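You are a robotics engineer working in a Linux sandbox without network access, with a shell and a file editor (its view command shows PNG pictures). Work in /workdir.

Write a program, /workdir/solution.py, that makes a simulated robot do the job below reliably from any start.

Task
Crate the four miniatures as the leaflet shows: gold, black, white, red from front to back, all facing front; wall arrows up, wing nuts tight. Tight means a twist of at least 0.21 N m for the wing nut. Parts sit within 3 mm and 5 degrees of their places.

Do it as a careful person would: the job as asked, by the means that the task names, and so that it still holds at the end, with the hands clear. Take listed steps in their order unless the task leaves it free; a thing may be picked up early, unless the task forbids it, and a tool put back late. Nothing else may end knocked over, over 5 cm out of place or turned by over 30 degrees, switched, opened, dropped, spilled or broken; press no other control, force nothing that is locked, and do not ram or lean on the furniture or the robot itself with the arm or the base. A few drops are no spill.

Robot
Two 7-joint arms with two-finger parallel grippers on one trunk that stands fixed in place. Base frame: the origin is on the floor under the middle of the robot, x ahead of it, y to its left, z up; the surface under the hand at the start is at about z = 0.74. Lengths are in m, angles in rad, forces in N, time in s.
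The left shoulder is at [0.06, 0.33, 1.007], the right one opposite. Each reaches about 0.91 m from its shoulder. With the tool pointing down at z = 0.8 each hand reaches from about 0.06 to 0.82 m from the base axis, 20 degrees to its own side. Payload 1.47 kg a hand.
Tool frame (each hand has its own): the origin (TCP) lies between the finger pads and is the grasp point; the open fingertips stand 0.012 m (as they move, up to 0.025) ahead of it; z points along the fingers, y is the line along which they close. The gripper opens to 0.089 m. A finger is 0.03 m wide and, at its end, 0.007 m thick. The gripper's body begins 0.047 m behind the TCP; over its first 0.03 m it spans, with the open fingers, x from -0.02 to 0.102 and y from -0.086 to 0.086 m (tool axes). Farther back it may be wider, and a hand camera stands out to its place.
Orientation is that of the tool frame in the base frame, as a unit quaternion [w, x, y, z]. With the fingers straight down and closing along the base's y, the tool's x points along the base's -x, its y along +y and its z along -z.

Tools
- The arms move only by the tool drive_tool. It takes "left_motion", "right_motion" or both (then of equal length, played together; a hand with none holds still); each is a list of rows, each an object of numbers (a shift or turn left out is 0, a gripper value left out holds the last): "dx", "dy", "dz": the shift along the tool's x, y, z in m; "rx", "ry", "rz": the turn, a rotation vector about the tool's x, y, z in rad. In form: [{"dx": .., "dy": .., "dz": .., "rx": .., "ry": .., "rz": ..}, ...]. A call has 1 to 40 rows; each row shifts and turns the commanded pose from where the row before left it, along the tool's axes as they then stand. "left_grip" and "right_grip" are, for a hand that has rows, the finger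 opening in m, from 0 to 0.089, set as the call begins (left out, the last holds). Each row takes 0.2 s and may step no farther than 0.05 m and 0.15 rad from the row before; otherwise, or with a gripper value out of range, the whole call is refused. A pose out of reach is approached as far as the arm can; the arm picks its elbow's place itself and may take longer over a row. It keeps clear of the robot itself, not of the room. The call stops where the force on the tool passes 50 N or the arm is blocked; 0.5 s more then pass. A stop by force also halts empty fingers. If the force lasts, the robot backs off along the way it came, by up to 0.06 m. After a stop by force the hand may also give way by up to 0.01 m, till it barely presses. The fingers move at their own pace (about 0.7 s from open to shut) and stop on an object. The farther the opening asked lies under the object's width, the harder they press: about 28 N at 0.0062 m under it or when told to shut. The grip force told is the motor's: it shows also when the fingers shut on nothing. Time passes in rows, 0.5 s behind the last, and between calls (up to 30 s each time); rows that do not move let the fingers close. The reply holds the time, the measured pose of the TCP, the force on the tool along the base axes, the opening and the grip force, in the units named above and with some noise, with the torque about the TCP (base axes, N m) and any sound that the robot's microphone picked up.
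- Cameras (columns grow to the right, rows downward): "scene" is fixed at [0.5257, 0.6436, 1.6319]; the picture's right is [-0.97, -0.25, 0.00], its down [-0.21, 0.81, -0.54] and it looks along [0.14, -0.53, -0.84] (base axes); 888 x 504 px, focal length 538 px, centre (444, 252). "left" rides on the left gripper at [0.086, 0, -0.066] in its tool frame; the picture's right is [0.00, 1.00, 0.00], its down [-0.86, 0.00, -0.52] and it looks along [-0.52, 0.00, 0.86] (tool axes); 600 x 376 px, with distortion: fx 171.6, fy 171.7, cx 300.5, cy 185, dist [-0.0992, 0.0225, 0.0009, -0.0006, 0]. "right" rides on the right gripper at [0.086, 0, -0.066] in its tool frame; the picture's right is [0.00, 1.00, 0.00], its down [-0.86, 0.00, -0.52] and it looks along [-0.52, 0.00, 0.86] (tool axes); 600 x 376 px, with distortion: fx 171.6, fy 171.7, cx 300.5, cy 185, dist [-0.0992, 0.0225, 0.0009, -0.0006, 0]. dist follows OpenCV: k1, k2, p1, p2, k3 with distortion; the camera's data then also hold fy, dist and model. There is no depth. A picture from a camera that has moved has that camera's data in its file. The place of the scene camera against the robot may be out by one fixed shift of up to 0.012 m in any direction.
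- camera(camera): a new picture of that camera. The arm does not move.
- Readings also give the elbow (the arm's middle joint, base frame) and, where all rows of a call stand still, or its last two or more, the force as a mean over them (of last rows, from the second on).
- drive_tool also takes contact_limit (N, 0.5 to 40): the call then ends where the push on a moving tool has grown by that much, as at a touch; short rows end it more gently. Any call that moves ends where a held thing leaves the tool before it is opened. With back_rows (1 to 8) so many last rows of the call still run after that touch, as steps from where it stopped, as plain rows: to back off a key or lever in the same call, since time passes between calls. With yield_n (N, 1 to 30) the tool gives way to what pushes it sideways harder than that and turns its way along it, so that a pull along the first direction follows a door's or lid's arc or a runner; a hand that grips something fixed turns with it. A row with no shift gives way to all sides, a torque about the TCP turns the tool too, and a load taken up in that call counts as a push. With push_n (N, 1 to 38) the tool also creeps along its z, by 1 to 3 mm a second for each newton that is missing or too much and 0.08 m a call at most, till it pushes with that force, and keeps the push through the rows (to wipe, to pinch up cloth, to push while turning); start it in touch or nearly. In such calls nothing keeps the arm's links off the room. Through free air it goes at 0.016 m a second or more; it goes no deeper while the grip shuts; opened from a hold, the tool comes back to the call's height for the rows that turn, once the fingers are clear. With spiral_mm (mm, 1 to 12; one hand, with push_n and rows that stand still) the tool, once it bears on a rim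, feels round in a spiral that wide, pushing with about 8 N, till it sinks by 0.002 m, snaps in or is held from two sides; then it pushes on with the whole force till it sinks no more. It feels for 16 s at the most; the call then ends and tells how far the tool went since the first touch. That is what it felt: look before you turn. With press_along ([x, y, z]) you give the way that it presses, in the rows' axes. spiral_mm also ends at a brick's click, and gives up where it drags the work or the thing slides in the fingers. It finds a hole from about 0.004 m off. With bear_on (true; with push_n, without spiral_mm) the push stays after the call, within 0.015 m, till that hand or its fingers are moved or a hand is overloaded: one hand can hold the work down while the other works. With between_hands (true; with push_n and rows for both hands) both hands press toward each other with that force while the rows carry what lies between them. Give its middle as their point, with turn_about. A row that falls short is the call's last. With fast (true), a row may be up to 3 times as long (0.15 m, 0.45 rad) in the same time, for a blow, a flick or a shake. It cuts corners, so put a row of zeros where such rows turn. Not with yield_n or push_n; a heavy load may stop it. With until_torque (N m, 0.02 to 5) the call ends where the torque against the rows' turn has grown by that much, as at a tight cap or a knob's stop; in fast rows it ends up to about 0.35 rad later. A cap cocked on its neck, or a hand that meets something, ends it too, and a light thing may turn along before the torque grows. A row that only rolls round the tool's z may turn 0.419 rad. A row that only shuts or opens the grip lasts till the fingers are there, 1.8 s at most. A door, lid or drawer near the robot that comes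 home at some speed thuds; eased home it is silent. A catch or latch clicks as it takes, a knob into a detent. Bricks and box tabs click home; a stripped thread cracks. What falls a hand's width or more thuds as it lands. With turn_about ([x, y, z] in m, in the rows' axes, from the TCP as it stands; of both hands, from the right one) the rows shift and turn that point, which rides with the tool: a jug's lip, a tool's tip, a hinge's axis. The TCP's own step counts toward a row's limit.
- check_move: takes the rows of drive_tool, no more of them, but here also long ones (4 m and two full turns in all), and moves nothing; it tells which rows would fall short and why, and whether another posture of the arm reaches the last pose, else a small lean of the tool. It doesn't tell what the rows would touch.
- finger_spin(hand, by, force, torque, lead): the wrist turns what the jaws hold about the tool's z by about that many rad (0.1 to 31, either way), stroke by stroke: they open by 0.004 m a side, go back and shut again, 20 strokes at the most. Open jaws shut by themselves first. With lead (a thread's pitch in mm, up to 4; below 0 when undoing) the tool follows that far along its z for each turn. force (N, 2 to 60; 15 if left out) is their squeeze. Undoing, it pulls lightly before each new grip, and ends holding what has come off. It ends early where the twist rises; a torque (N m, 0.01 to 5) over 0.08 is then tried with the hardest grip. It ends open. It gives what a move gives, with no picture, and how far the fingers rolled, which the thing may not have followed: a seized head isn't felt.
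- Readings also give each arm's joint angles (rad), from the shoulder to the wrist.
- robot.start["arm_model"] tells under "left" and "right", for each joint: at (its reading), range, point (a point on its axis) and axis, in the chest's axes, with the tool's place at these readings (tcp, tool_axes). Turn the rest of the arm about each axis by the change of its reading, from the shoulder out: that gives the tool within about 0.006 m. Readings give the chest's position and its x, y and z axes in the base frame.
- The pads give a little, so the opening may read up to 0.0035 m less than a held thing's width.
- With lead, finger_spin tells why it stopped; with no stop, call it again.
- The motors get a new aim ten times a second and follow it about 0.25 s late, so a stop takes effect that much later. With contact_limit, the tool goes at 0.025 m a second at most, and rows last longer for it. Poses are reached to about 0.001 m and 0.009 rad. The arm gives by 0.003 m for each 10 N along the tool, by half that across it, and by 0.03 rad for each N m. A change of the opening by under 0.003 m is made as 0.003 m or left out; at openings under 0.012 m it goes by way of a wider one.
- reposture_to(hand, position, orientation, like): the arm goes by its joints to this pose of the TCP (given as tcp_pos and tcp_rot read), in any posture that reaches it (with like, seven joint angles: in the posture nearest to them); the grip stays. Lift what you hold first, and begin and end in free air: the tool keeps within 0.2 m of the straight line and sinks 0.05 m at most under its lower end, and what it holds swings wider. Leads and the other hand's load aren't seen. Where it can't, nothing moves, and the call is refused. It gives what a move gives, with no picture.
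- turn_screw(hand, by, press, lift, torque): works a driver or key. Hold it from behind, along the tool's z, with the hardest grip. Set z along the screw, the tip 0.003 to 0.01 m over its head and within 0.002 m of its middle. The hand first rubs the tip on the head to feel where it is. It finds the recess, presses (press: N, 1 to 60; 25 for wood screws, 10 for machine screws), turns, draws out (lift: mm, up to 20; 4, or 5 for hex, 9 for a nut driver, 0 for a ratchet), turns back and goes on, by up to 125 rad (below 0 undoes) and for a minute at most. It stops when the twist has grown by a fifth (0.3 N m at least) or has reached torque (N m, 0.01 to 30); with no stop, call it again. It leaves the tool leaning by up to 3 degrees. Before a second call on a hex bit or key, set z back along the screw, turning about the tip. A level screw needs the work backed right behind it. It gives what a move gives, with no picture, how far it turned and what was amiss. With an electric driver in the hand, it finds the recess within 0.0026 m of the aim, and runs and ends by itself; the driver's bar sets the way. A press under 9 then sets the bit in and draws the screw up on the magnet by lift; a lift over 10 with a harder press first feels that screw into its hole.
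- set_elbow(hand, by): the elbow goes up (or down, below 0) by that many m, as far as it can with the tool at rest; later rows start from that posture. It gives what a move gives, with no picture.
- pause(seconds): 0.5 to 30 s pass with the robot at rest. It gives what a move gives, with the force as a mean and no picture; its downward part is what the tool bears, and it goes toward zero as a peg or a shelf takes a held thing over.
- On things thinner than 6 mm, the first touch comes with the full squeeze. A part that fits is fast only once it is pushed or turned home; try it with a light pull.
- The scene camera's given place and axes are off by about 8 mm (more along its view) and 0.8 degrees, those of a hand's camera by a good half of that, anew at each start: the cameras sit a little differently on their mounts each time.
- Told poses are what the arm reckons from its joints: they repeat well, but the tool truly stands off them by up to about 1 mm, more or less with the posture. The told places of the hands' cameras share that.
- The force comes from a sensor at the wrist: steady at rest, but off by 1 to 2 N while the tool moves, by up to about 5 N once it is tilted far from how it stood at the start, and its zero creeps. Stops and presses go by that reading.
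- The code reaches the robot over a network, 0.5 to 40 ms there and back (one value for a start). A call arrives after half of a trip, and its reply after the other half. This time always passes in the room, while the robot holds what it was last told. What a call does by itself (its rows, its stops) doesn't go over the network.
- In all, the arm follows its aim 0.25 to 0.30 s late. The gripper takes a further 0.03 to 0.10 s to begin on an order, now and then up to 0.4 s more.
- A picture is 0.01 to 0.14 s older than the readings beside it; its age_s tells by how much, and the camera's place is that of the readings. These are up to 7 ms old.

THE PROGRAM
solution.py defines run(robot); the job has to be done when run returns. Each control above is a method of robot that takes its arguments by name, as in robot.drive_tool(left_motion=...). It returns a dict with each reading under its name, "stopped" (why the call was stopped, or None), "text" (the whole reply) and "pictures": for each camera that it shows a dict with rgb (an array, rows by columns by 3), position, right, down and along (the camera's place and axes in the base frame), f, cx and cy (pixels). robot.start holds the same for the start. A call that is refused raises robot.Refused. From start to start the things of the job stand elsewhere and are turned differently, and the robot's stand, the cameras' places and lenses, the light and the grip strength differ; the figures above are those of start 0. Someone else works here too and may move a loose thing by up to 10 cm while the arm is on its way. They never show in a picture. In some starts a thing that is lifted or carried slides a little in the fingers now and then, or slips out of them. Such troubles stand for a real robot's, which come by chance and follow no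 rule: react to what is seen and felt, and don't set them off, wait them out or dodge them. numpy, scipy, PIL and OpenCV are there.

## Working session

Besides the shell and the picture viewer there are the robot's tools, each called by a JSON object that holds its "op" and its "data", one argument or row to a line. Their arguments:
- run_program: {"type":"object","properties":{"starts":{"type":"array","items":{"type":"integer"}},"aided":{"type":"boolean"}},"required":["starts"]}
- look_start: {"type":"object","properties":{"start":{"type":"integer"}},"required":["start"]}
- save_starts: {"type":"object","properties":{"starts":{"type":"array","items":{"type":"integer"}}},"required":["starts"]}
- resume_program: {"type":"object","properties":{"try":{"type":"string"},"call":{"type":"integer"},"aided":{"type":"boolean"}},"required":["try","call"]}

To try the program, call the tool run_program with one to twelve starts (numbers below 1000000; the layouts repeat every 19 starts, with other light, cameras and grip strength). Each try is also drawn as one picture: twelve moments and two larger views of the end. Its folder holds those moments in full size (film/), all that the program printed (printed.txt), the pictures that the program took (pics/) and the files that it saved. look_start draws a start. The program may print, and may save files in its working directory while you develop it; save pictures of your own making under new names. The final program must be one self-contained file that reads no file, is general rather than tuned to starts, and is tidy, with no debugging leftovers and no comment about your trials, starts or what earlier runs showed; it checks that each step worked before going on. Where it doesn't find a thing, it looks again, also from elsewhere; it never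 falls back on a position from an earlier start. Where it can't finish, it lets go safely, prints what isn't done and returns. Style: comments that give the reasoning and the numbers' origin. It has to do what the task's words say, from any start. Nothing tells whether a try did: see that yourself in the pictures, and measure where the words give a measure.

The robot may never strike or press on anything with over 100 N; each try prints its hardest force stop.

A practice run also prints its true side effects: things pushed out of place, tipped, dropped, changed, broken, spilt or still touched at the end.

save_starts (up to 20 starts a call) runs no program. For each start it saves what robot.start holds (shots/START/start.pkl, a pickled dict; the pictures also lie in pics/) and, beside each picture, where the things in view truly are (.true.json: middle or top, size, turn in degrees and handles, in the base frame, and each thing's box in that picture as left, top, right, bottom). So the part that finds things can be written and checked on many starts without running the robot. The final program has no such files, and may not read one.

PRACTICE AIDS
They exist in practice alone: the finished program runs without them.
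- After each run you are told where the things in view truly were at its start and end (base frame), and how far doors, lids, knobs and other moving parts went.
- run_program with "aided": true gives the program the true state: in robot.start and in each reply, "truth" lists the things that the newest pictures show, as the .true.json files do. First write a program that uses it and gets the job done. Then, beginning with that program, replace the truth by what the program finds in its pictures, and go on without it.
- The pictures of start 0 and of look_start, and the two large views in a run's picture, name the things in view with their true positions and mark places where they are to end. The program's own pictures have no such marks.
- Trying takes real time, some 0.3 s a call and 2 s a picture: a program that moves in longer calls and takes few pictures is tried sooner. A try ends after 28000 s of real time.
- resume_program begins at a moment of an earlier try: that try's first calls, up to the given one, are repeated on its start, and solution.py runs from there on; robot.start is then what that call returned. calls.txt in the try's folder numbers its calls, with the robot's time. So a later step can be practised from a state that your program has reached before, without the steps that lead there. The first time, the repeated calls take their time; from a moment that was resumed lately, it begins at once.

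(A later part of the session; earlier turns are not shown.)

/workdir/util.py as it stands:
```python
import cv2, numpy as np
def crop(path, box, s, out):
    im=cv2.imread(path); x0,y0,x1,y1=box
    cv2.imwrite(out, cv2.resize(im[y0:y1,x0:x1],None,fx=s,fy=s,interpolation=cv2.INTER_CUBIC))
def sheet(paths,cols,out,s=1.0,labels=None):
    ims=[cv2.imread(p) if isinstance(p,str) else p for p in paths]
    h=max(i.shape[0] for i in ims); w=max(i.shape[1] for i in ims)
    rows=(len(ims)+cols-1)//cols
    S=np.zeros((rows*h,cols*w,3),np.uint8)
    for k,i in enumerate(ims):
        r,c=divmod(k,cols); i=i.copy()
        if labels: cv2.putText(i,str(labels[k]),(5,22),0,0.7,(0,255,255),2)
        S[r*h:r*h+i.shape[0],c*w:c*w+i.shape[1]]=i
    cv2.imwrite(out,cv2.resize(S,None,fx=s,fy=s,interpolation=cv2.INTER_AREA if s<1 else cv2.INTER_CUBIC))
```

```bash
cd /workdir; cat src/90_pack.py
```

```text
# ------------------------------------------------------------------ the job

def seat_at(x, y, z, yaw=0):
    return flat(x * MM, y * MM, z * MM, yaw * DEG)


Step = collections.namedtuple("Step", "kind colour seat")
# The leaflet's steps; the front is the robot's side.  The nuts go on crosswise.
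LEAFLET = ([Step("black comb", None, seat_at(0, CHANNEL * side, FLOOR)) for side in (1, -1)]
           + [Step("miniature", colour, seat_at(x, 0, FLOOR + COMB_BACK, -90))
              for colour, x in zip(("red", "white", "black", "gold"), SLOTS[::-1])]
           + [Step("blue comb", None, seat_at(0, CHANNEL * side, FLOOR + 2 * COMB_BACK + FRAME_HEIGHT - 24))
              for side in (1, -1)]
           + [Step("wall", None, seat_at(GROOVE * x, GROOVE * y, FLOOR, 90 * x))
              for x, y in ((-1, 0), (1, 0), (0, -1), (0, 1))]
           + [Step("lid", None, seat_at(0, 0, POST_TOP))]
           + [Step("batten", None, seat_at(0, STUD * side, POST_TOP + LID_THICK)) for side in (1, -1)]
           + [Step("nut", None, seat_at(STUD * x, STUD * y, POST_TOP + LID_THICK + BATTEN_THICK))
              for x, y in ((-1, -1), (1, 1), (-1, 1), (1, -1))])


class Packer(Fastener):
    def __init__(self, robot):
        super().__init__(robot)
        self.done = []

    def variants(self, step):
        """The poses that count as a step's seat."""
        return [step.seat @ turn(z=yaw * DEG) for yaw in range(0, 360, {"miniature": 360, "nut": 90}.get(step.kind, 180))]

    def plan(self, part, pose, step):
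        """The move that takes a part from a pose to a step's seat, or None."""
        goals = [shift(z=LET_GO[step.kind] * MM) @ self.crate.pose @ seat for seat in self.variants(step)]
        return self.room.best_move(part, pose, goals) if pose[2, 2] > 0.7 else None

    def misplaced(self, part, seat):
        """How far a part's middle is from that of a seat (crate's frame), and the angle between them."""
        middle = shift(*part.shape.bounds.mean(0))
        return gap(self.crate.pose @ seat @ middle, part.pose @ middle)

    def surroundings(self, pull, margin):
        """The zone within so many mm of the crate, as it stands and as it is drawn nearer."""
        reach = 88 + margin
        return Thing("zone", self.crate.pose, Shape([box((-reach - pull / MM, reach), (-reach, reach), (-20, 60), drawn=False)]))

    def set_aside(self, parts, zone, useful):
        """Stands one of the parts upright on a free spot that is useful for it.  If none can be stood up
        from where it lies, one is first laid down elsewhere.  False if neither can be done."""
        for upright, part in [(True, p) for p in parts] + [(False, p) for p in parts if p.pose[2, 2] < 0.7]:
            roll = 90 * round(np.arctan2(*part.pose[2, 1:3]) / (np.pi / 2))
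            rest, yaws = resting(part.kind, roll)[0], (0, 180)
            if part.kind == "nut":
                # Quite upright, it would have the fingers in the mat; from a tilt of 20 degrees it rights itself.
                yaws = np.array((90, 45, 135, 0, 180, -90)) * (1 if upright else -1)
                rest = shift(z=4.5 * MM) @ turn(x=20 * DEG) if upright and roll else rest
            elif upright and roll:
                rest = shift(z=MM) @ resting(part.kind, roll - np.sign(roll) * TIPPED[part.kind])[0]
            spots = (spot for spot in itertools.islice(self.free_spots(part, [zone]), 40) if useful(part, spot))
            goals = [spot @ turn(z=yaw * DEG) @ rest for spot in itertools.islice(spots, 8) for yaw in yaws]
            move = self.room.best_move(part, part.pose, goals, PINCH if upright else np.inf)
            if move:
                note('ASIDE', part.kind, upright, roll, move.arm.hand, 'cost %.1f' % move.hold.cost, 'from', part.middle * 1000, 'to', move.goal[:3, 3] * 1000)
                self.pick(part, move)
                self.set_down(move.arm, move.goal, move.target)
                if roll and part.kind != "nut":
                    self.seek(part)
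                return True
        note('NO ASIDE', parts[0].kind, [p.middle * 1000 for p in parts])
        return False

    def pull_needed(self):
        """How much nearer the crate has to come for an upright hand to reach all studs."""
        def reached(pull):
            # 60 mm over the stud and 15 mm farther out leave room for the approach.
            studs = apply(shift(0.015 - pull) @ self.crate.pose, [(STUD * x * MM, STUD * y * MM, 0.24) for x, y in CORNERS])
            return all(any(arm.linkage.may_reach(pointing_down(stud, 0)) for arm in self.arms) for stud in studs)

        return next(filter(reached, np.arange(0, 0.12, 0.01)), 0.12)

    def stays_in_reach(self, part, pose):
        """Whether a part can be taken from this pose to its seats when the crate has been drawn near and walled in."""
        now, walls = self.crate.pose, Shape([box((-89, 89), (-89, 89), (0, POST_TOP - 3), drawn=False)])
        self.arrange([self.crate], [shift(-self.pull_needed()) @ now])
        self.things.append(Thing("fixture", self.crate.pose, walls))
        reached = all(self.plan(part, pose, step) for step in LEAFLET if step.kind == part.kind)
        self.things.pop()
        self.arrange([self.crate], [now])
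        return reached

    def make_room(self):
        """Clears away what is in the crate's path, and what its contents would put out of the gripper's reach."""
        pull = self.pull_needed()
        note('PULL', pull)
        for part in self.parts("batten") + self.parts("nut"):
            # The gripper's body is 52 mm wide to each side, and a nut may have to be taken from any side.
            zone = self.surroundings(pull, 60 if part.kind == "nut" else 10)
            if zone.distance(apply(part.pose, part.shape.skin)) < 0 or (
                    part.kind == "batten" and part.pose[2, 2] > 0.7 and not self.stays_in_reach(part, part.pose)):
                if part.vague:
                    self.look_closer(part)
                self.set_aside([part], zone, self.stays_in_reach if part.kind == "batten" else lambda *_: True)

    def draw_near(self):
        if self.pull_needed():
            self.drag(self.parts("wall", True)[0], shift(-self.pull_needed()) @ self.crate.pose)

    def push_home(self, home):
        """Slides the shut crate back to where it stood, by the lid's handle."""
        self.follow_crate(self.look_at(self.nearer_arm(self.crate.middle), self.crate.middle, 0.26, 0))
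        for _ in range(2):
            distance, angle = gap(self.crate.pose, home)
            note('HOME', as_six(inverse(home) @ self.crate.pose) * 1000)
            if distance > 2 * MM or angle > 1.2 * DEG:
                self.drag(self.parts("lid", True)[0], home)

    def choose(self, step):
        """A part for a step, and the move that takes it there.  One that sits badly in this seat comes first."""
        for _ in range(5):
            parts = [part for part in self.parts(step.kind) if part.colour == step.colour]
            parts = [part for part in parts if self.misplaced(part, step.seat)[0] < 0.03] or parts
            if not parts:
                raise Trouble(f"no {step.kind} is left to be found")
            for part in parts:
                if part.vague:
                    self.look_closer(part)
                move = self.plan(part, part.pose, step)
                if move:
                    return part, move
            if step.kind not in LOOSE_PARTS or not self.set_aside(
                    parts, self.surroundings(0, 52), lambda part, spot: self.plan(part, spot, step)):
                break
        raise Trouble(f"no {step.kind} can be brought to its place")

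    def sits_well(self, part, seat):
        """The task allows 3 mm and 5 degrees; a measurement is good to about 0.7 mm and 1 degree."""
        distance, angle = self.misplaced(part, seat)
        note('   PLACED', part.kind, 'off %.1f mm %.1f deg' % (distance * 1000, angle / DEG), part.middle * 1000)
        return distance < 2.5 * MM and angle < 4 * DEG

    def install(self, step):
        """Puts a part in a step's seat, and returns it."""
        part, move = self.choose(step)
        note('MOVE', step.kind, step.colour, move.arm.hand, 'cost %.1f' % move.hold.cost, 'lean %d' % np.degrees(np.arccos(-move.hold.pose[2, 2])), 'open %.3f %.3f' % (move.source.opening, move.target.opening), len(move.source.poses), len(move.target.poses), 'from', part.middle * 1000)
        seat = inverse(self.crate.pose) @ shift(z=-LET_GO[step.kind] * MM) @ move.goal
        self.pick(part, move)
        self.insert(part, move, seat)
        if step.kind == "nut":
            self.start_thread(move.arm, part, seat)
            return part
        if not (self.leave(part, move) and self.sits_well(part, seat)):
            # One pair of pictures can mislead; three more from other sides decide.
            seen = self.measure(part, [view for yaw in (60, 0, -60) for view in self.look_at(move.arm, part.middle, 0.22, yaw)])
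            if not (seen and self.sits_well(part, seat)):
                part.seat = None
                raise Trouble(f"the {part.kind} sits badly") if seen else Missing(part)
        return part

    def recover(self, trouble):
        """Empties the hands, and finds what has gone astray.  What is still held goes back where it came from."""
        for arm in self.arms:
            part = arm.held
            if part and arm.opening > EMPTY:
                self.set_down(arm, part.origin, part.move.source)
            elif part:
                part.pose, part.shape, part.hand, arm.held = part.origin, SHAPES[part.kind], None, None
            trouble = Missing(part) if part else trouble
        if isinstance(trouble, Missing) and not self.seek(trouble.part):
            raise Lost(f"a {trouble.part.kind} can't be found")

    def persist(self, action, *arguments):
        """Tries something up to five times."""
        trouble = None
        for _ in range(5):
            try:
                self.recover(trouble)
                return action(*arguments)
            except Trouble as new:
                trouble = new
                note('TROUBLE', new, [a.reply['stopped'] for a in self.arms], [a.opening for a in self.arms])
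        raise trouble

    def pack(self):
        views = self.survey()
        self.refine(views, self.touch_mat())
        home = self.crate.pose
        note('SAVE', 'survey')
        for number, step in enumerate(LEAFLET):
            if number in (2, 8):        # before the first miniature, and before the first wall
                self.persist(self.make_room)
            if number == 9:
                self.persist(self.draw_near)
            part = self.persist(self.install, step)
            if step.kind == "nut":
                self.persist(self.screw_down, part)
            self.done.append(step)
            note('SAVE', 'step%d' % number)
        self.persist(self.push_home, home)

    def withdraw(self):
        """Puts down whatever is still held, and takes both hands clear."""
        for action in [lambda: self.recover(None)] + [functools.partial(self.go, arm, arm.park) for arm in self.arms]:
            try:
                action()
            except (Trouble, Lost, self.robot.Refused) as trouble:
                print(f"While withdrawing: {trouble}.")


def run(robot):
    packer = Packer(robot)
    note('CELL', packer)
    try:
        packer.pack()
        print("The crate is packed and shut.")
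    except (Trouble, Lost, robot.Refused) as trouble:
        left = collections.Counter(step.kind for step in LEAFLET[len(packer.done):])
        print(f"Stopped, as {trouble}.  Not done:", ", ".join(f"{count} x {kind}" for kind, count in left.items()) or "sliding the crate back")
    packer.withdraw()
    note('SAVE', 'end')
```

```bash
cd /workdir; cat tr.sh lg.sh; ls runs | grep 023; for s in 57 69 54; do echo "== $s"; cat runs/023_start$s/printed.txt | head -3; head -c 2500 runs/023_start$s/log.txt | cut -c1-260 | head -14; done; tail -15 runs/023_start67/log.txt | cut -c1-240
```

```text
#!/bin/bash
# tr.sh PREFIX: troubles per run
for d in runs/$1*; do echo "== ${d#runs/} $(grep -o 'TOUCH.*' $d/log.txt | cut -c1-26)"; grep -E "TROUBLE|SOUGHT|FLIPPED|Error|go failed|HOME|NO ASIDE|fork blocked|feel \(np" $d/log.txt | sed 's/cpu *[0-9.]*//; s/array//g; s/np.float64//g; s/  */ /g; s/\[None, None\]//; s/\.[0-9]* / /g' | cut -c1-${3:-125} | head -${2:-8}; done
#!/bin/bash
# lg.sh RUN PATTERN N [width]: log from first match on
awk "/$2/{f=1} f" runs/$1/log.txt | sed 's/cpu *[0-9.]*//; s/array//g; s/  */ /g; s/stopped in row/STOP/' | cut -c1-${4:-150} | head -${3:-30}
023_start54
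023_start55
023_start56
023_start57
023_start60
023_start62
023_start64
023_start65
023_start66
023_start67
023_start69
023_start72
== 57
Stopped, as the cameras could not be calibrated.  Not done: 2 x black comb, 4 x miniature, 2 x blue comb, 4 x wall, 1 x lid, 2 x batten, 4 x nut
  11.6 cpu  0.9 crate 0.5543137 [ 38.     4.     0.     0.     0.   -69.81]
  34.8 cpu  6.0 calibrated [0.43 0.7  0.64 0.63 0.62 0.58 0.62 0.62 0.64 0.62 0.6  0.63 0.68] [array([-0.92, -0.8 , -2.71, -7.64, -9.27,  2.05]), array([ 0.23,  4.17, -0.49, -6.05, -2.21,  1.18])]
  43.5 cpu  6.0 SAVE end
== 69
Stopped, as no spot on the mat is free.  Not done: 2 x black comb, 4 x miniature, 2 x blue comb, 4 x wall, 1 x lid, 2 x batten, 4 x nut
  11.1 cpu  0.9 crate 0.61322397 [ 50.     0.     0.     0.     0.   -69.81]
  34.3 cpu  5.8 calibrated [0.76 0.82 0.69 0.69 0.68 0.69 0.67 0.66 0.65 0.69 0.67 0.69 0.71] [array([-4.45,  1.73, -0.85,  0.97, -5.46, -0.83]), array([-0.61, -1.72, -0.45,  2.75,  4.6 , -4.9 ])]
  47.7 cpu  6.1 miniature 0.8
  47.7 cpu  6.2 miniature 0.71
  47.7 cpu  6.3 miniature 0.68
  47.7 cpu  6.3 miniature 0.68
  47.7 cpu  6.3 wall 0.87
  47.7 cpu  6.4 wall 0.86
  47.7 cpu  6.4 wall 0.87
  47.7 cpu  6.5 wall 0.77
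  47.7 cpu  6.6   facing black [0.34]
  47.7 cpu  6.6   facing red [0.41]
  47.7 cpu  6.6   facing gold [0.61]
  47.7 cpu  6.7   facing white [0.72]
== 54
Stopped, as the blue comb is not where it should be.  Not done: 1 x blue comb, 4 x wall, 1 x lid, 2 x batten, 4 x nut
  12.6 cpu  0.9 crate 0.6091854 [ 46.     4.     0.     0.     0.   -69.81]
  36.8 cpu  5.9 calibrated [0.72 0.79 0.69 0.66 0.68 0.68 0.67 0.63 0.66 0.62 0.68 0.69 0.72] [array([-1.  , -3.7 , -4.44,  2.48, -0.03, -0.19]), array([-0.48, -1.03,  2.04, -5.3 , -0.83,  0.44])]
  48.9 cpu  6.3 miniature 0.71
  48.9 cpu  6.3 miniature 0.67
  48.9 cpu  6.4 miniature 0.67
  48.9 cpu  6.4 miniature 0.64
  48.9 cpu  6.5 wall 0.83
  48.9 cpu  6.5 wall 0.78
  48.9 cpu  6.6 wall 0.83
  48.9 cpu  6.7 wall 0.73
  48.9 cpu  6.8   facing black [0.33]
  48.9 cpu  6.8   facing red [0.38]
  48.9 cpu  6.8   facing gold [0.59]
  48.9 cpu  6.8   facing white [0.71]
    found = self.find(kind, views, count) if count else []
            ~~~~~~~~~^^^^^^^^^^^^^^^^^^^^
  File "solution.py", line 1418, in find
    return [nut for score, nut in search_nuts(chart, self.board, known, allowed, count)[:count] if score > 0.18]
                                  ~~~~~~~~~~~^^^^^^^^^^^^^^^^^^^^^^^^^^^^^^^^^^^^^^^^^^
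  File "solution.py", line 1022, in search_nuts
    found.append(settle_nut(place, nearest_views(chart.views, place[:3, 3]), board, others))
                 ~~~~~~~~~~^^^^^^^^^^^^^^^^^^^^^^^^^^^^^^^^^^^^^^^^^^^^^^^^^^^^^^^^^^^^^^^^
  File "solution.py", line 1001, in settle_nut
    scores = match(turn(z=yaw * DEG) @ rest)
  File "solution.py", line 995, in match
    return total / len(views)
           ~~~~~~^~~~~~~~~~~~
ZeroDivisionError: division by zero
```

```bash
cd /workdir; for s in 55 56 72; do echo "== $s"; grep -E "HOME|dragged|PULL" -A1 runs/023_start$s/log.txt | cut -c1-260 ; done; grep leaflet runs/023_start6*/log.txt | cut -c1-200; cat t17.py t23.py
```

```text
== 55
 220.2 cpu 29.6 PULL 0.01
 220.2 cpu 31.9 MOVE miniature red left cost 0.0 lean 0 open 0.027 0.027 11 9 from [487.3  218.87 793.64]
--
 579.0 cpu 44.5 PULL 0.01
 579.0 cpu 47.1 MOVE wall None left cost 0.0 lean 0 open 0.019 0.019 8 9 from [406.59 384.09 804.64]
--
 665.4 cpu 49.5    dragged [-10.23   1.09   0.23   1.25   0.15  -1.04] [-6.3  1.8  1.2] [ 5.1 -1.9 -0.1] [ 0.05 -0.27 -0.1 ] 0.0052 None
 671.3 cpu 49.6    crate 0.81 996 0 [ 3.21 -1.94 -0.53 -0.83 -2.63 -9.53] views [82]
--
2049.0 cpu 83.4 HOME [ -0.8    0.07  -1.7   -2.55   0.77 -30.88]
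2057.6 cpu 83.8    crate 0.77 399 0 [-1.55 -1.12 -1.79 -1.06  2.95 -1.87] views [176]
--
2066.8 cpu 83.9    dragged [  6.38 -17.83  -0.3    1.26  -3.47  33.81] [ 0.3 -0.2  0. ] [-8.2  1.4  4.3] [ 0.38 -0.04 -0.44] 0.02 None
2070.8 cpu 84.2    crate 0.74 700 0 [  0.17  -0.21  -1.99  -1.96  -0.39 -12.81] views [177]
2070.8 cpu 84.2 HOME [ -1.92  -1.19  -1.99  -1.96  -0.37 -32.63]
2074.7 cpu 84.4    crate 0.73 438 0 [ 0.63  0.03 -1.69 -0.55  0.5  -1.  ] views [178]
--
2084.1 cpu 84.6    dragged [  3.07 -17.96   1.32   0.69  -0.55  33.55] [0.1 0.  0. ] [-2.1 -1.3  4. ] [ 0.37  0.03 -0.61] 0.02 None
2088.0 cpu 84.9    crate 0.75 689 0 [-0.29  0.16 -2.08 -1.03  0.7  -8.96] views [179]
== 56
 205.5 cpu 28.8 PULL 0.08
 205.5 cpu 32.1 ASIDE batten True 0 left cost 0.0 from [498.43  85.08 754.55] to [436.74 -35.44 748.55]
--
 619.0 cpu 46.6 PULL 0.08
 619.0 cpu 47.9 MOVE wall None left cost 0.0 lean 0 open 0.019 0.019 8 9 from [456.21 434.67 804.55]
--
 704.6 cpu 50.1    dragged [-78.17   0.1   -1.76   0.13  -2.11  -0.11] [-73.7   0.8   3.3] [ 7.9 -0.8  1. ] [ 0.07 -0.26 -0.02] 0.0053 None
 710.6 cpu 50.3    crate 0.74 953 0 [ 4.06 -1.24 -0.36 -0.18  1.16 -2.91] views [85]
--
2657.7 cpu155.3 HOME [-68.19   1.12  -2.01  -1.54  -0.81 -18.67]
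2663.1 cpu155.7    crate 0.74 309 0 [-0.65 -0.1  -1.82 -0.82 -1.59 -0.49] views [282]
--
2672.4 cpu155.9    dragged [ 68.71 -10.75   2.94   1.05   2.3   18.43] [0.9 0.1 0.3] [-5.6  1.1  2. ] [ 0.08 -0.2   0.08] 0.0199 stopped in row 4 (left hand): the force on the tool changed by as much as was asked; the commanded pose now lies on the row's line,
2676.4 cpu156.1    crate 0.78 633 0 [-0.15  0.3  -1.87 -0.13 -1.38  0.87] views [283]
2676.4 cpu156.1 HOME [-68.52   1.3   -1.87  -0.14  -1.38 -17.51]
2680.4 cpu156.4    crate 0.75 346 0 [ 0.25 -0.1  -1.64 -0.43 -3.    0.02] views [284]
--
2689.5 cpu156.6    dragged [ 67.1  -10.84   3.7    0.61   3.76  17.86] [ 0.3 -0.1  0. ] [-5.   1.7  3.5] [ 0.15 -0.03  0.09] 0.0199 stopped in row 4 (left hand): the force on the tool changed by as much as was asked; the commanded pose now lies on the row's li
2693.4 cpu156.8    crate 0.76 603 0 [ 0.34 -0.44 -1.58 -1.08 -1.82  2.4 ] views [285]
== 72
 269.1 cpu 32.5 PULL 0.03
 269.1 cpu 38.2 ASIDE batten True 0 left cost 0.0 from [469.98  96.98 754.49] to [446.08 -45.15 748.49]
--
 676.8 cpu 50.9 PULL 0.03
 676.8 cpu 52.0 MOVE wall None left cost 0.0 lean 0 open 0.019 0.019 8 9 from [405.91 434.8  804.49]
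--
 763.0 cpu 54.3    dragged [-29.78  -0.2   -0.29  -0.53  -0.32  -0.1 ] [-25.2   0.2   2.9] [ 7.3 -0.4  0.7] [ 0.07 -0.29  0.05] 0.0053 None
 769.1 cpu 54.4    crate 0.74 953 0 [ 3.92 -0.02 -0.18 -0.05  0.44 -0.85] views [87]
--
2332.6 cpu126.6 HOME [-24.36   0.68   0.01  -0.98  -0.11 -21.37]
2341.1 cpu127.0    crate 0.78 271 0 [ 0.64 -0.17  0.17 -0.83  0.13 -1.4 ] views [215]
--
2350.4 cpu127.2    dragged [ 26.14 -13.02  -0.75   0.91  -0.35  23.51] [ 1.2 -0.9  0.1] [-3.8 -2.4  1.5] [-0.25  0.03  0.03] 0.02 stopped in row 4 (right hand): the force on the tool changed by as much as was asked; the commanded pose now lies on the row's lin
2354.4 cpu127.4    crate 0.75 585 0 [-0.01  0.55  0.42 -0.23  0.38 -1.86] views [216]
2354.4 cpu127.4 HOME [-22.81  -0.22   0.42  -0.23   0.39 -11.38]
2358.3 cpu127.8    crate 0.79 378 0 [ 0.17 -0.02  0.29 -0.47  1.07  0.04] views [217]
--
2367.8 cpu128.0    dragged [24.7  -5.84 -1.09  0.58 -1.39 11.67] [1.  0.3 0. ] [-8.1 -1.2  2.6] [-0.11 -0.41 -0.1 ] 0.02 stopped in row 4 (right hand): the force on the tool changed by as much as was asked; the commanded pose now lies on the row's line, as far
2371.7 cpu128.2    crate 0.74 573 0 [-0.02  0.28  0.38 -0.78  0.65  0.81] views [218]
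runs/023_start60/log.txt: 103.9 cpu 24.1 leaflet [20]
runs/023_start60/log.txt: 105.1 cpu 24.1 leaflet [21]
runs/023_start60/log.txt: 109.2 cpu 24.2 leaflet [22]
runs/023_start62/log.txt: 105.3 cpu 24.8 leaflet [22]
runs/023_start62/log.txt: 106.6 cpu 24.9 leaflet [23]
runs/023_start62/log.txt: 110.4 cpu 24.9 leaflet [24]
runs/023_start65/log.txt:  97.9 cpu 24.1 leaflet [20]
runs/023_start65/log.txt:  99.1 cpu 24.1 leaflet [21]
runs/023_start65/log.txt: 103.0 cpu 24.1 leaflet [22]
# show views of a run: python t17.py RUNDIR n[:x0,y0,x1,y1] ...
from dev import *
d=sys.argv[1]; ims=[]
for n in sys.argv[2:]:
    n,*b=n.split(':'); e=pickle.load(open('%s/views/%03d.pkl'%(d,int(n)),'rb')); im=bgr(e['rgb'])
    if b: x0,y0,x1,y1=map(int,b[0].split(',')); im=cv2.resize(im[y0:y1,x0:x1],None,fx=600/(x1-x0),fy=600/(x1-x0),interpolation=cv2.INTER_CUBIC)
    ims.append(im)
sheet(ims,2,'v/a.png',1,[a.split(':')[0] for a in sys.argv[2:]])
from dev import *
def loadrun(d,name='survey',upto=None):
    s=pickle.load(open(d+'/%s.pkl'%name,'rb')); M={h:Thing('mount',s['mounts'][h][0]) for h in s['mounts']}
    for h in M: M[h].colour=s['mounts'][h][1]
    T=[]
    for e in s['things']:
        t=Thing(e['kind'],e['pose']); t.hand,t.colour,t.seat=e['hand'],e['colour'],e['seat']; T.append(t)
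    def view(n):
        e=pickle.load(open('%s/views/%03d.pkl'%(d,n),'rb')); v=mkview(e,M[e['h']]); v.n=n; return v
    return s,M,T,view
if __name__=='__main__':
  for d in sorted(glob.glob('runs/022_*')):
    s,M,T,view=loadrun(d); V=[view(n) for n in range(2,14)]
    B,C=[[t for t in T if t.kind==k][0] for k in('board','crate')]
    z0=B.pose[2,3]; out=[]
    for h in ('left','right'):
        W=[v for v in V if v.hand==h]; f0=W[0].focal.copy(); P=[t.pose for t in T]+[M[h].pose]; row=[]
        for k in (0.99,1,1.01):
            for t,p in zip(T+[M[h]],P): t.pose=p
            for v in W: v.focal=f0*k
            sup=fit(W,[C,B]+[v.gripper for v in W],{C:LEVEL,B:LEVEL,M[h]:MOUNT_SLACK},T,(3,2,2))
            row+=['%.1f/%.1f %.3f'%(B.pose[2,3]*1e3-749,C.pose[2,3]*1e3-749,(sup[0][0]+sup[1][0])/2)]
        for t,p in zip(T+[M[h]],P): t.pose=p
        out.append(h[0]+' f%.1f '%f0[0]+' | '.join(row))
    print(d[-2:],'%.1f'%(z0*1e3-749),*out)
```

```bash
cd /workdir; python t17.py runs/023_start60 20 21 22; python - <<'E'
import cv2
a=cv2.imread('v/a.png'); cv2.imwrite('v/b.png',a); print(a.shape)
E
```

```text
(752, 1200, 3)
```

View /workdir/v/b.png

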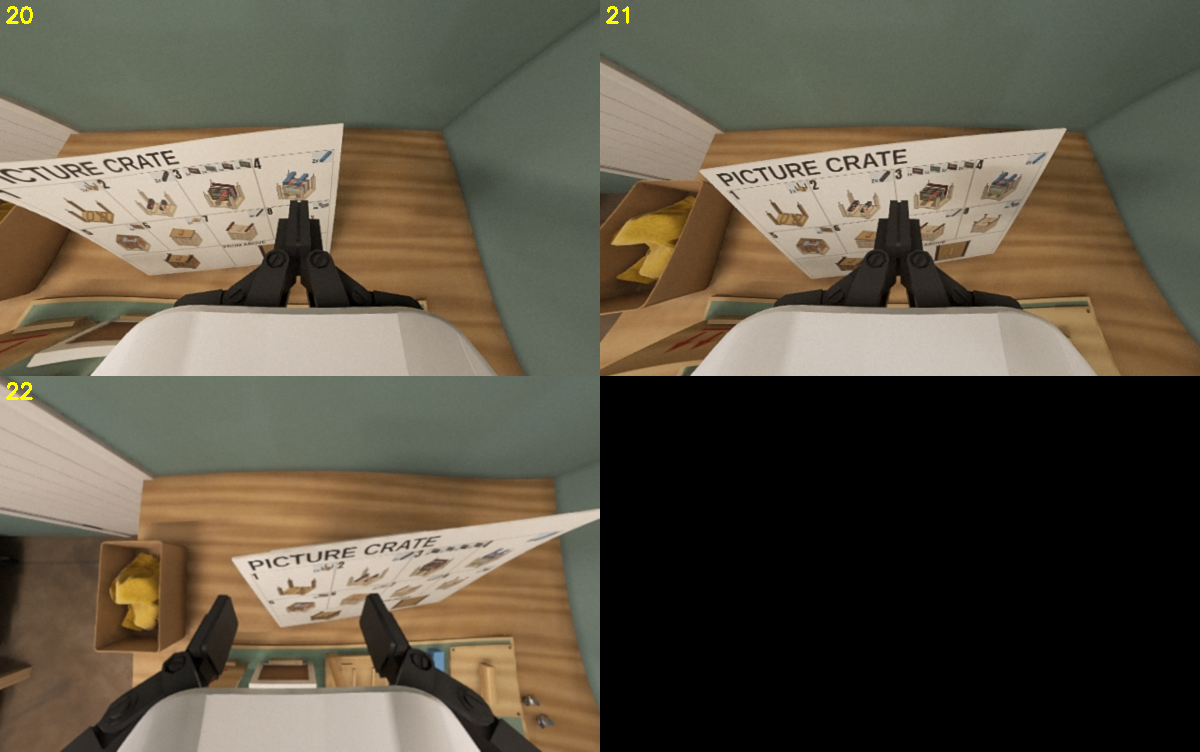

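```bash
cd /workdir; python t17.py runs/023_start60 20:255,145,345,215 21:225,155,315,225 21:305,150,395,220 21:385,145,465,207; cp v/a.png v/b.png; python t17.py runs/023_start62 22 23; cp v/a.png v/c.png
```

```text
(no output)
```

View /workdir/v/b.png

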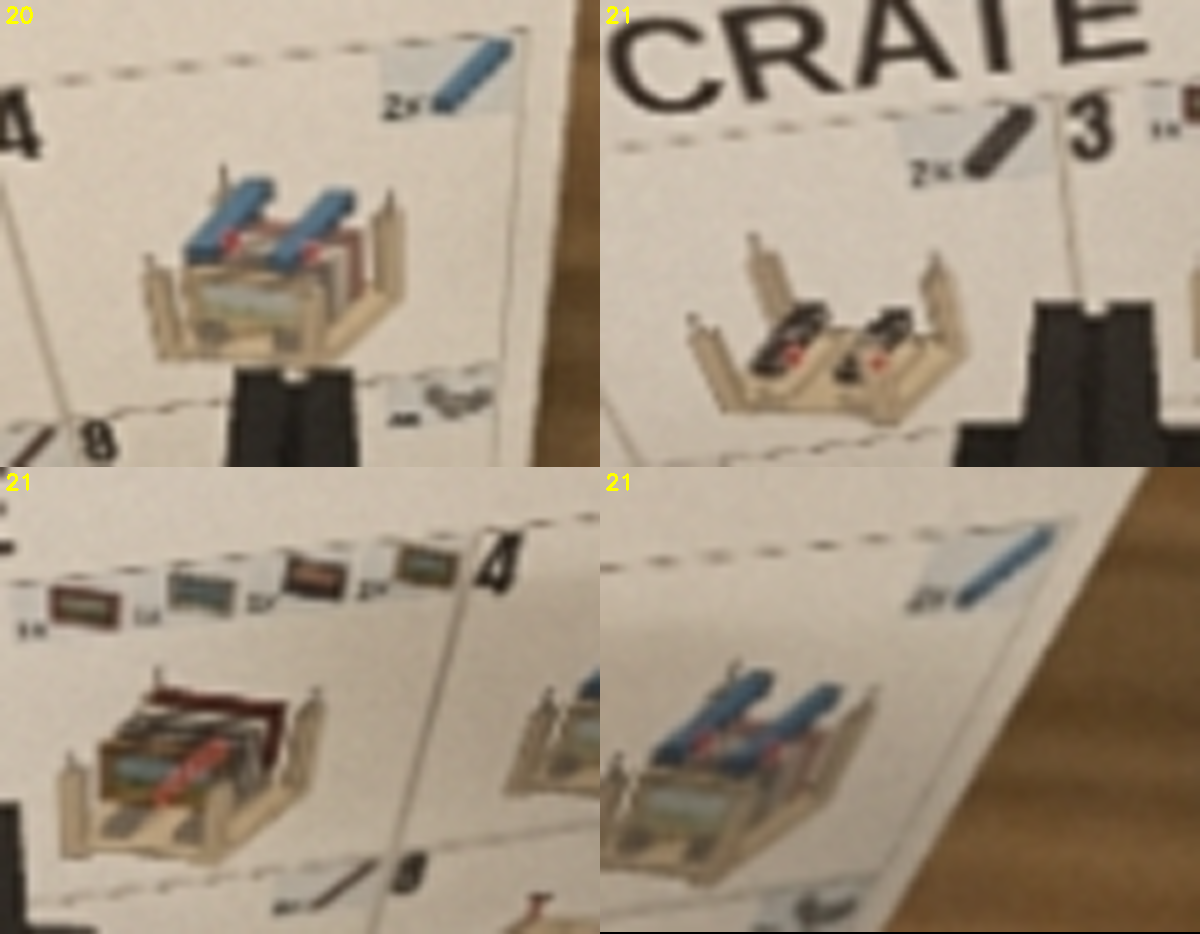

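```bash
cd /workdir; ./lg.sh 023_start54 "MOVE blue" 22 210; echo; ./lg.sh 023_start67 "go failed" 12 260
```

```text
 525.5 MOVE blue comb None left cost 0.2 lean 10 open 0.031 0.040 11 6 from [681.63 -44.58 760.59]
 542.0 confirm 0.90 108 [ 0.09 0.3 0.53 0.07 0.23 -0.18] views 64
 545.0 down [ 7.4 0.34 -39.12 3.37 0.24 -1.9 ] [-0.2 0.2 0.7] STOP 3 (left hand): the force on the tool changed by as much as was asked; the commanded pose now lies on the row's line, as far along as the tool g
 545.0 TROUBLE the blue comb is not where it should be ["STOP 3 (left hand): the force on the tool changed by as much as was asked; the commanded pose now lies on the row's line, as far along as the tool got", 
 563.1 missing {'blue comb': 0}
 563.1 SOUGHT blue comb [681.5 -44.85 761.12] (([681.61, -43.82, 761.07]), ([-0. , -0.02, 1. ])) [65, 66, 67, 68]
 563.1 MOVE blue comb None left cost 0.2 lean 10 open 0.040 0.040 11 6 from [ 656.64 -108.53 761.13]
 579.9 confirm 0.91 106 [ 0.55 -0.12 0.54 -0.06 -0.24 -2.07] views 69
 586.4 down [-0.37 -0.01 -0.83 -0.14 -0.51 3.14] [-0.1 0.4 0.3] None q3 0.01
 587.6 shut 16.5 [-0.4 0.5 2.9] 28.0
 600.6 watch True [-0.14 -0.08 0.03]
 600.6 crate 0.74 2371 0 [-0.01 0.77 -0.07 1.18 -0.88 -1.19] views [70, 71]
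 600.6 blue comb 0.88 277 [-0.18 -0.11 3.01 -1.28 -0.29 0.73]
 605.5 crate 0.75 2179 0 [ 0.14 0.21 -0.17 3.12 0.96 -1.74] views [72, 73]
 605.5 blue comb 0.86 296 [ 0.6 -0.13 6.18 -1.3 -42.44 1.95]
 618.1 stop [ 0.55 -0.35 -0.56] [-0.1 -0.1 1.5]
 618.1 lowered [ 0.55 -0.35 -0.56] [-0.1 -0.1 1.5] q3 -0.02
 618.1 feel (0, 0)
 619.3 open [-0.1 0. 0.5]
 623.6 crate 0.74 2403 0 [ 0.13 -0.04 0.04 0.87 -0.56 0.5 ] views [74, 75]
 623.6 blue comb 0.89 280 [ 0.76 39.61 107.56 -0.23 3.3 -2.58]
 623.6 PLACED blue comb off 1.0 mm 0.2 deg [635.67 123.89 868.87]

1004.4 go failed right [ 0.24 0.31 0.01 1.98 -0.01 0.85 -0.98] [ 0.99 -0.07 0. 2.42 -1.18 1.47 2.36] None
1007.0 go failed right [ 0.23 0.26 0.01 1.93 -0.01 0.95 -0.98] [ 0.99 -0.07 0. 2.42 -1.18 1.47 2.36] None
1028.8 stop [ 0.37 0.5 -0.18] [ 0.1 -0.1 0.7]
1028.8 lowered [ 0.37 0.5 -0.18] [ 0.1 -0.1 0.7] q3 0.01
1029.7 open [ 1.2 -2.4 1.5]
1046.7 closer 0.42 [ 439.74 -175.58 761.79] -> [ 442.05 -176.93 758.12] x [ 0.44 0.9 -0. ] z [ 0. -0. 1.] [135, 136, 137]
1046.7 MOVE nut None right cost 0.0 lean 0 open 0.017 0.017 11 5 from [ 442.05 -176.93 758.09]
1060.0 confirm 0.61 150 [ 0. 0.35 -0.12 0.5 -0.02 9.79] views 138
1066.5 down [-0.57 0.01 1.21 -1.06 1.69 0.77] [-0.4 0.8 -0.5] None q3 0.01
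1067.6 shut 2.8 [0. 0.8 0.4] 18.2
1078.8 watch True [-0.14 0.08 0.03]
1078.8 crate 0.66 1259 0 [-0.03 -0.87 0.02 -0.91 -2.33 -0.96] views [139, 140]
```

```bash
cd /workdir; cat dev.py | head -70; cat t22.py | head -30; python t22.py runs/023_start54/step5.pkl runs/023_start69/end.pkl runs/023_start67/end.pkl runs/023_start60/end.pkl
```

```text
import pickle,glob,os,sys,time,json
src=''.join(open(f).read() for f in sorted(glob.glob('/workdir/src/[1-9]*_*.py')))
exec(compile(src,'solution','exec'))
from util import sheet
np.set_printoptions(precision=2,suppress=True,linewidth=170)
def cam_pose(p):
    R=np.array([p['right'],p['down'],p['along']],float).T; u,_,vt=np.linalg.svd(R)
    T=np.eye(4); T[:3,:3]=u@vt; T[:3,3]=p['position']; return T
def tcp_pose(l,h):
    q=l[h+'_tcp_rot']; T=np.eye(4); T[:3,:3]=Rotation.from_quat([*q[1:],q[0]]).as_matrix(); T[:3,3]=l[h+'_tcp_pos']; return T
def bgr(a): return cv2.cvtColor(np.clip(a,0,255).astype(np.uint8),cv2.COLOR_RGB2BGR)
def draw(view,targets,things,s=3,box=None,col=(0,255,255)):
    im=cv2.resize(bgr(view.rgb),None,fx=s,fy=s,interpolation=cv2.INTER_CUBIC)
    for t in targets:
        ch=view.edge_points(t,things); uv=(view.project(apply(view.to_camera(t),t.shape.points[ch]))+.5)*s-.5
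        for u in uv: cv2.circle(im,(int(u[0]*16),int(u[1]*16)),int(9*max(1,s/3)),col,-1,cv2.LINE_AA,4)
    if box: im=im[int(box[1]*s):int(box[3]*s),int(box[0]*s):int(box[2]*s)]
    return im
def edge_report(views,thing,things,minn=25,reach=2):
    """per edge: 3D offset (mm) that best explains the residuals"""
    acc={}
    for v in views:
        t=v.gripper if thing is None else thing
        g=Edges(v,t,things,reach)
        if not len(g.points): continue
        e,w,sl,_=g.misfit(1.2); own=sl@v.to_camera(t)[:3,:3]
        for k in np.unique(t.shape.edge[g.chosen]):
            m=t.shape.edge[g.chosen]==k; a=acc.setdefault(k,[np.zeros((3,3)),np.zeros(3),0,0])
            a[0]+=own[m].T@(own[m]*w[m,None]); a[1]+=own[m].T@(e[m]*w[m]); a[2]+=m.sum(); a[3]+=w[m].sum()
    out=[]
    for k,(H,b,n,w) in sorted(acc.items()):
        if n<minn: continue
        H=H+np.eye(3)*1e6; d=-np.linalg.solve(H,b); P=t.shape.points[t.shape.edge==k]
        out.append((P.mean(0)*1e3,t.shape.along[t.shape.edge==k][0],d*1e3,np.sqrt(np.diag(np.linalg.inv(H)))*1e3,n,w/n))
    return out
RUNS={int(d.split('start')[1])%19:d for d in sorted(glob.glob('/workdir/runs/009_*')+glob.glob('/workdir/runs/010_*')+glob.glob('/workdir/runs/011_*'))}
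def mkview(e,mount):
    v=View(dict(rgb=e['rgb'],f=e['focal'][0],fy=e['focal'][1],cx=e['centre'][0]+.5,cy=e['centre'][1]+.5,dist=e['lens']),e['h'],mount,e['tool'],e['opening']); v.tag=e['tag']; return v
def load(i):
    M={h:Thing('mount',TOLD_MOUNT.copy()) for h in ('left','right')}
    return [mkview(e,M[e['h']]) for e in pickle.load(open(RUNS[i]+'/log.pkl','rb'))],M
def truth(i):
    T={}
    for f in glob.glob('/workdir/shots/%d/pics/*.true.json'%i):
        for t in json.load(open(f))['things']: T[(t['name'],tuple(t['centre']))]=t
    return list(T.values())
def true_board(i):
    g=[t for t in truth(i) if t['name'].startswith('gold')][0]; return flat(g['centre'][0]-.04,g['centre'][1]-.185,.749,0)
# top view of a saved state: t22.py PKL... -> v/a.png
from dev import *
def top(path,extra=()):
    s=pickle.load(open(path,'rb')) if isinstance(path,str) else path; im=np.full((480,1000,3),255,np.uint8)
    B=[d['pose'] for d in s['things'] if d['kind']=='board'][0]
    col={'board':(170,220,170),'crate':(100,160,210),'black comb':(0,0,0),'blue comb':(220,100,0),'batten':(30,50,120),'lid':(80,170,230),'nut':(200,0,200),'wall':(60,120,160),'miniature':(0,0,220)}
    for d in sorted(s['things'],key=lambda d:d['kind']!='board'):
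        for so in SHAPES[d['kind']].solids:
            p=apply(inverse(B)@d['pose'],so.corners)*1e3; h=cv2.convexHull(np.int32(np.c_[450-p[:,1],230-p[:,0]]))
            cv2.fillConvexPoly(im,h,col[d['kind']]); cv2.polylines(im,[h],True,(60,60,60),1)
    return im
if __name__=='__main__': sheet([top(p) for p in sys.argv[1:]],2,'v/a.png',0.7,[p.split('/')[1] for p in sys.argv[1:]])
```

```bash
cd /workdir; python t17.py runs/023_start54 64 65; cp v/a.png v/b.png;  python t22.py runs/023_start54/step5.pkl runs/023_start69/end.pkl runs/023_start67/end.pkl runs/023_start60/end.pkl; python - <<'E'
import cv2,numpy as np
a,b=cv2.imread('v/a.png'),cv2.imread('v/b.png'); b=cv2.resize(b,(a.shape[1],int(b.shape[0]*a.shape[1]/b.shape[1]))); cv2.imwrite('v/a.png',np.vstack([a,b]))
E
grep -nE "TROUBLE|down|MOVE blue" runs/023_start54/log.txt | tail -16 | cut -c1-150; sed -n '/^ *[0-9]*.*54[0-9]\./p' runs/023_start54/calls.txt | head; tail -5 runs/023_start67/calls.txt; grep -E "TROUBLE|go failed" runs/023_start67/log.txt | cut -c1-200
```

```text
144: 586.4 cpu 46.4    down [-0.37 -0.01 -0.83 -0.14 -0.51  3.14] [-0.1  0.4  0.3] None q3 0.01
159: 623.6 cpu 48.7 MOVE blue comb None right cost 0.2 lean 10 open 0.035 0.040 11 6 from [681.61 -43.82 761.07]
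161: 642.5 cpu 48.9    down [  6.    -0.43 -34.79   2.83  -2.07  -2.57] [ 0.7 -0.8  0.7] stopped in row 3 (right hand): the force on the tool changed 
162: 642.5 cpu 48.9 TROUBLE the blue comb is not where it should be [None, "stopped in row 3 (right hand): the force on the tool changed by as much as
165: 657.2 cpu 51.3 MOVE blue comb None right cost 0.2 lean 10 open 0.035 0.040 11 6 from [681.62 -43.95 761.1 ]
167: 673.1 cpu 51.4    down [  6.09  -0.95 -33.71   8.04   2.1    3.74] [ 0.8 -0.4  0.8] stopped in row 4 (right hand): the force on the tool changed 
168: 673.1 cpu 51.4 TROUBLE the blue comb is not where it should be [None, "stopped in row 4 (right hand): the force on the tool changed by as much as
171: 688.0 cpu 54.0 MOVE blue comb None right cost 0.2 lean 10 open 0.035 0.040 11 6 from [681.66 -43.79 761.14]
173: 704.4 cpu 54.1    down [  5.39  -0.94 -35.07   0.62   4.07  -2.23] [ 0.4 -0.4  0.2] stopped in row 3 (right hand): the force on the tool changed 
174: 704.4 cpu 54.1 TROUBLE the blue comb is not where it should be [None, "stopped in row 3 (right hand): the force on the tool changed by as much as
177: 719.1 cpu 56.6 MOVE blue comb None right cost 0.2 lean 10 open 0.035 0.040 11 6 from [681.75 -43.82 760.93]
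179: 735.6 cpu 56.7    down [  5.3    0.2  -32.43   3.94   5.14   3.19] [ 0.6 -0.4  0.3] stopped in row 4 (right hand): the force on the tool changed 
180: 735.6 cpu 56.7 TROUBLE the blue comb is not where it should be [None, "stopped in row 4 (right hand): the force on the tool changed by as much as
183: 750.3 cpu 59.1 MOVE blue comb None right cost 0.2 lean 10 open 0.035 0.040 11 6 from [681.63 -43.97 760.91]
185: 766.4 cpu 59.2    down [  6.2    0.04 -33.74   8.65   4.57   0.32] [ 0.6 -0.4  0.4] stopped in row 4 (right hand): the force on the tool changed 
186: 766.4 cpu 59.2 TROUBLE the blue comb is not where it should be [None, "stopped in row 4 (right hand): the force on the tool changed by as much as
255 542.0 s drive_tool
256 542.0 s camera
257 543.8 s drive_tool
258 545.0 s drive_tool
259 549.2 s drive_tool
722 1410.5 s camera
723 1414.2 s reposture_to
724 1414.2 s camera
725 1416.8 s reposture_to
726 1416.8 s camera
1004.4 cpu 80.8 go failed right [ 0.24  0.31  0.01  1.98 -0.01  0.85 -0.98] [ 0.99 -0.07  0.    2.42 -1.18  1.47  2.36] None
1007.0 cpu 80.8 go failed right [ 0.23  0.26  0.01  1.93 -0.01  0.95 -0.98] [ 0.99 -0.07  0.    2.42 -1.18  1.47  2.36] None
1278.1 cpu 86.6 TROUBLE the right hand was stopped on its way down [None, 'stopped in row 35 (right hand): the held thing left the tool; the commanded pose is now the measured one'] [0.0318, 0.0]
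1328.1 cpu 90.8 go failed right [ 0.23  0.09  0.05  2.28 -0.01  0.77 -1.13] [ 0.85  0.04  0.    2.41 -1.29  1.34  2.43] None
1330.7 cpu 90.8 go failed right [ 0.23  0.02  0.05  2.23 -0.01  0.89 -1.14] [ 0.85  0.04  0.    2.41 -1.29  1.34  2.43] None
1333.3 cpu 90.8 go failed right [ 0.23 -0.03  0.05  2.17 -0.    1.01 -1.14] [ 0.85  0.04  0.    2.41 -1.29  1.34  2.43] None
1335.9 cpu 90.8 TROUBLE the right arm found no way [None, None] [0.0318, 0.0311]
1392.3 cpu 94.4 TROUBLE the nut has left the fingers [None, 'stopped in row 7 (right hand): the held thing left the tool; the commanded pose is now the measured one'] [0.0318, 0.0]
```

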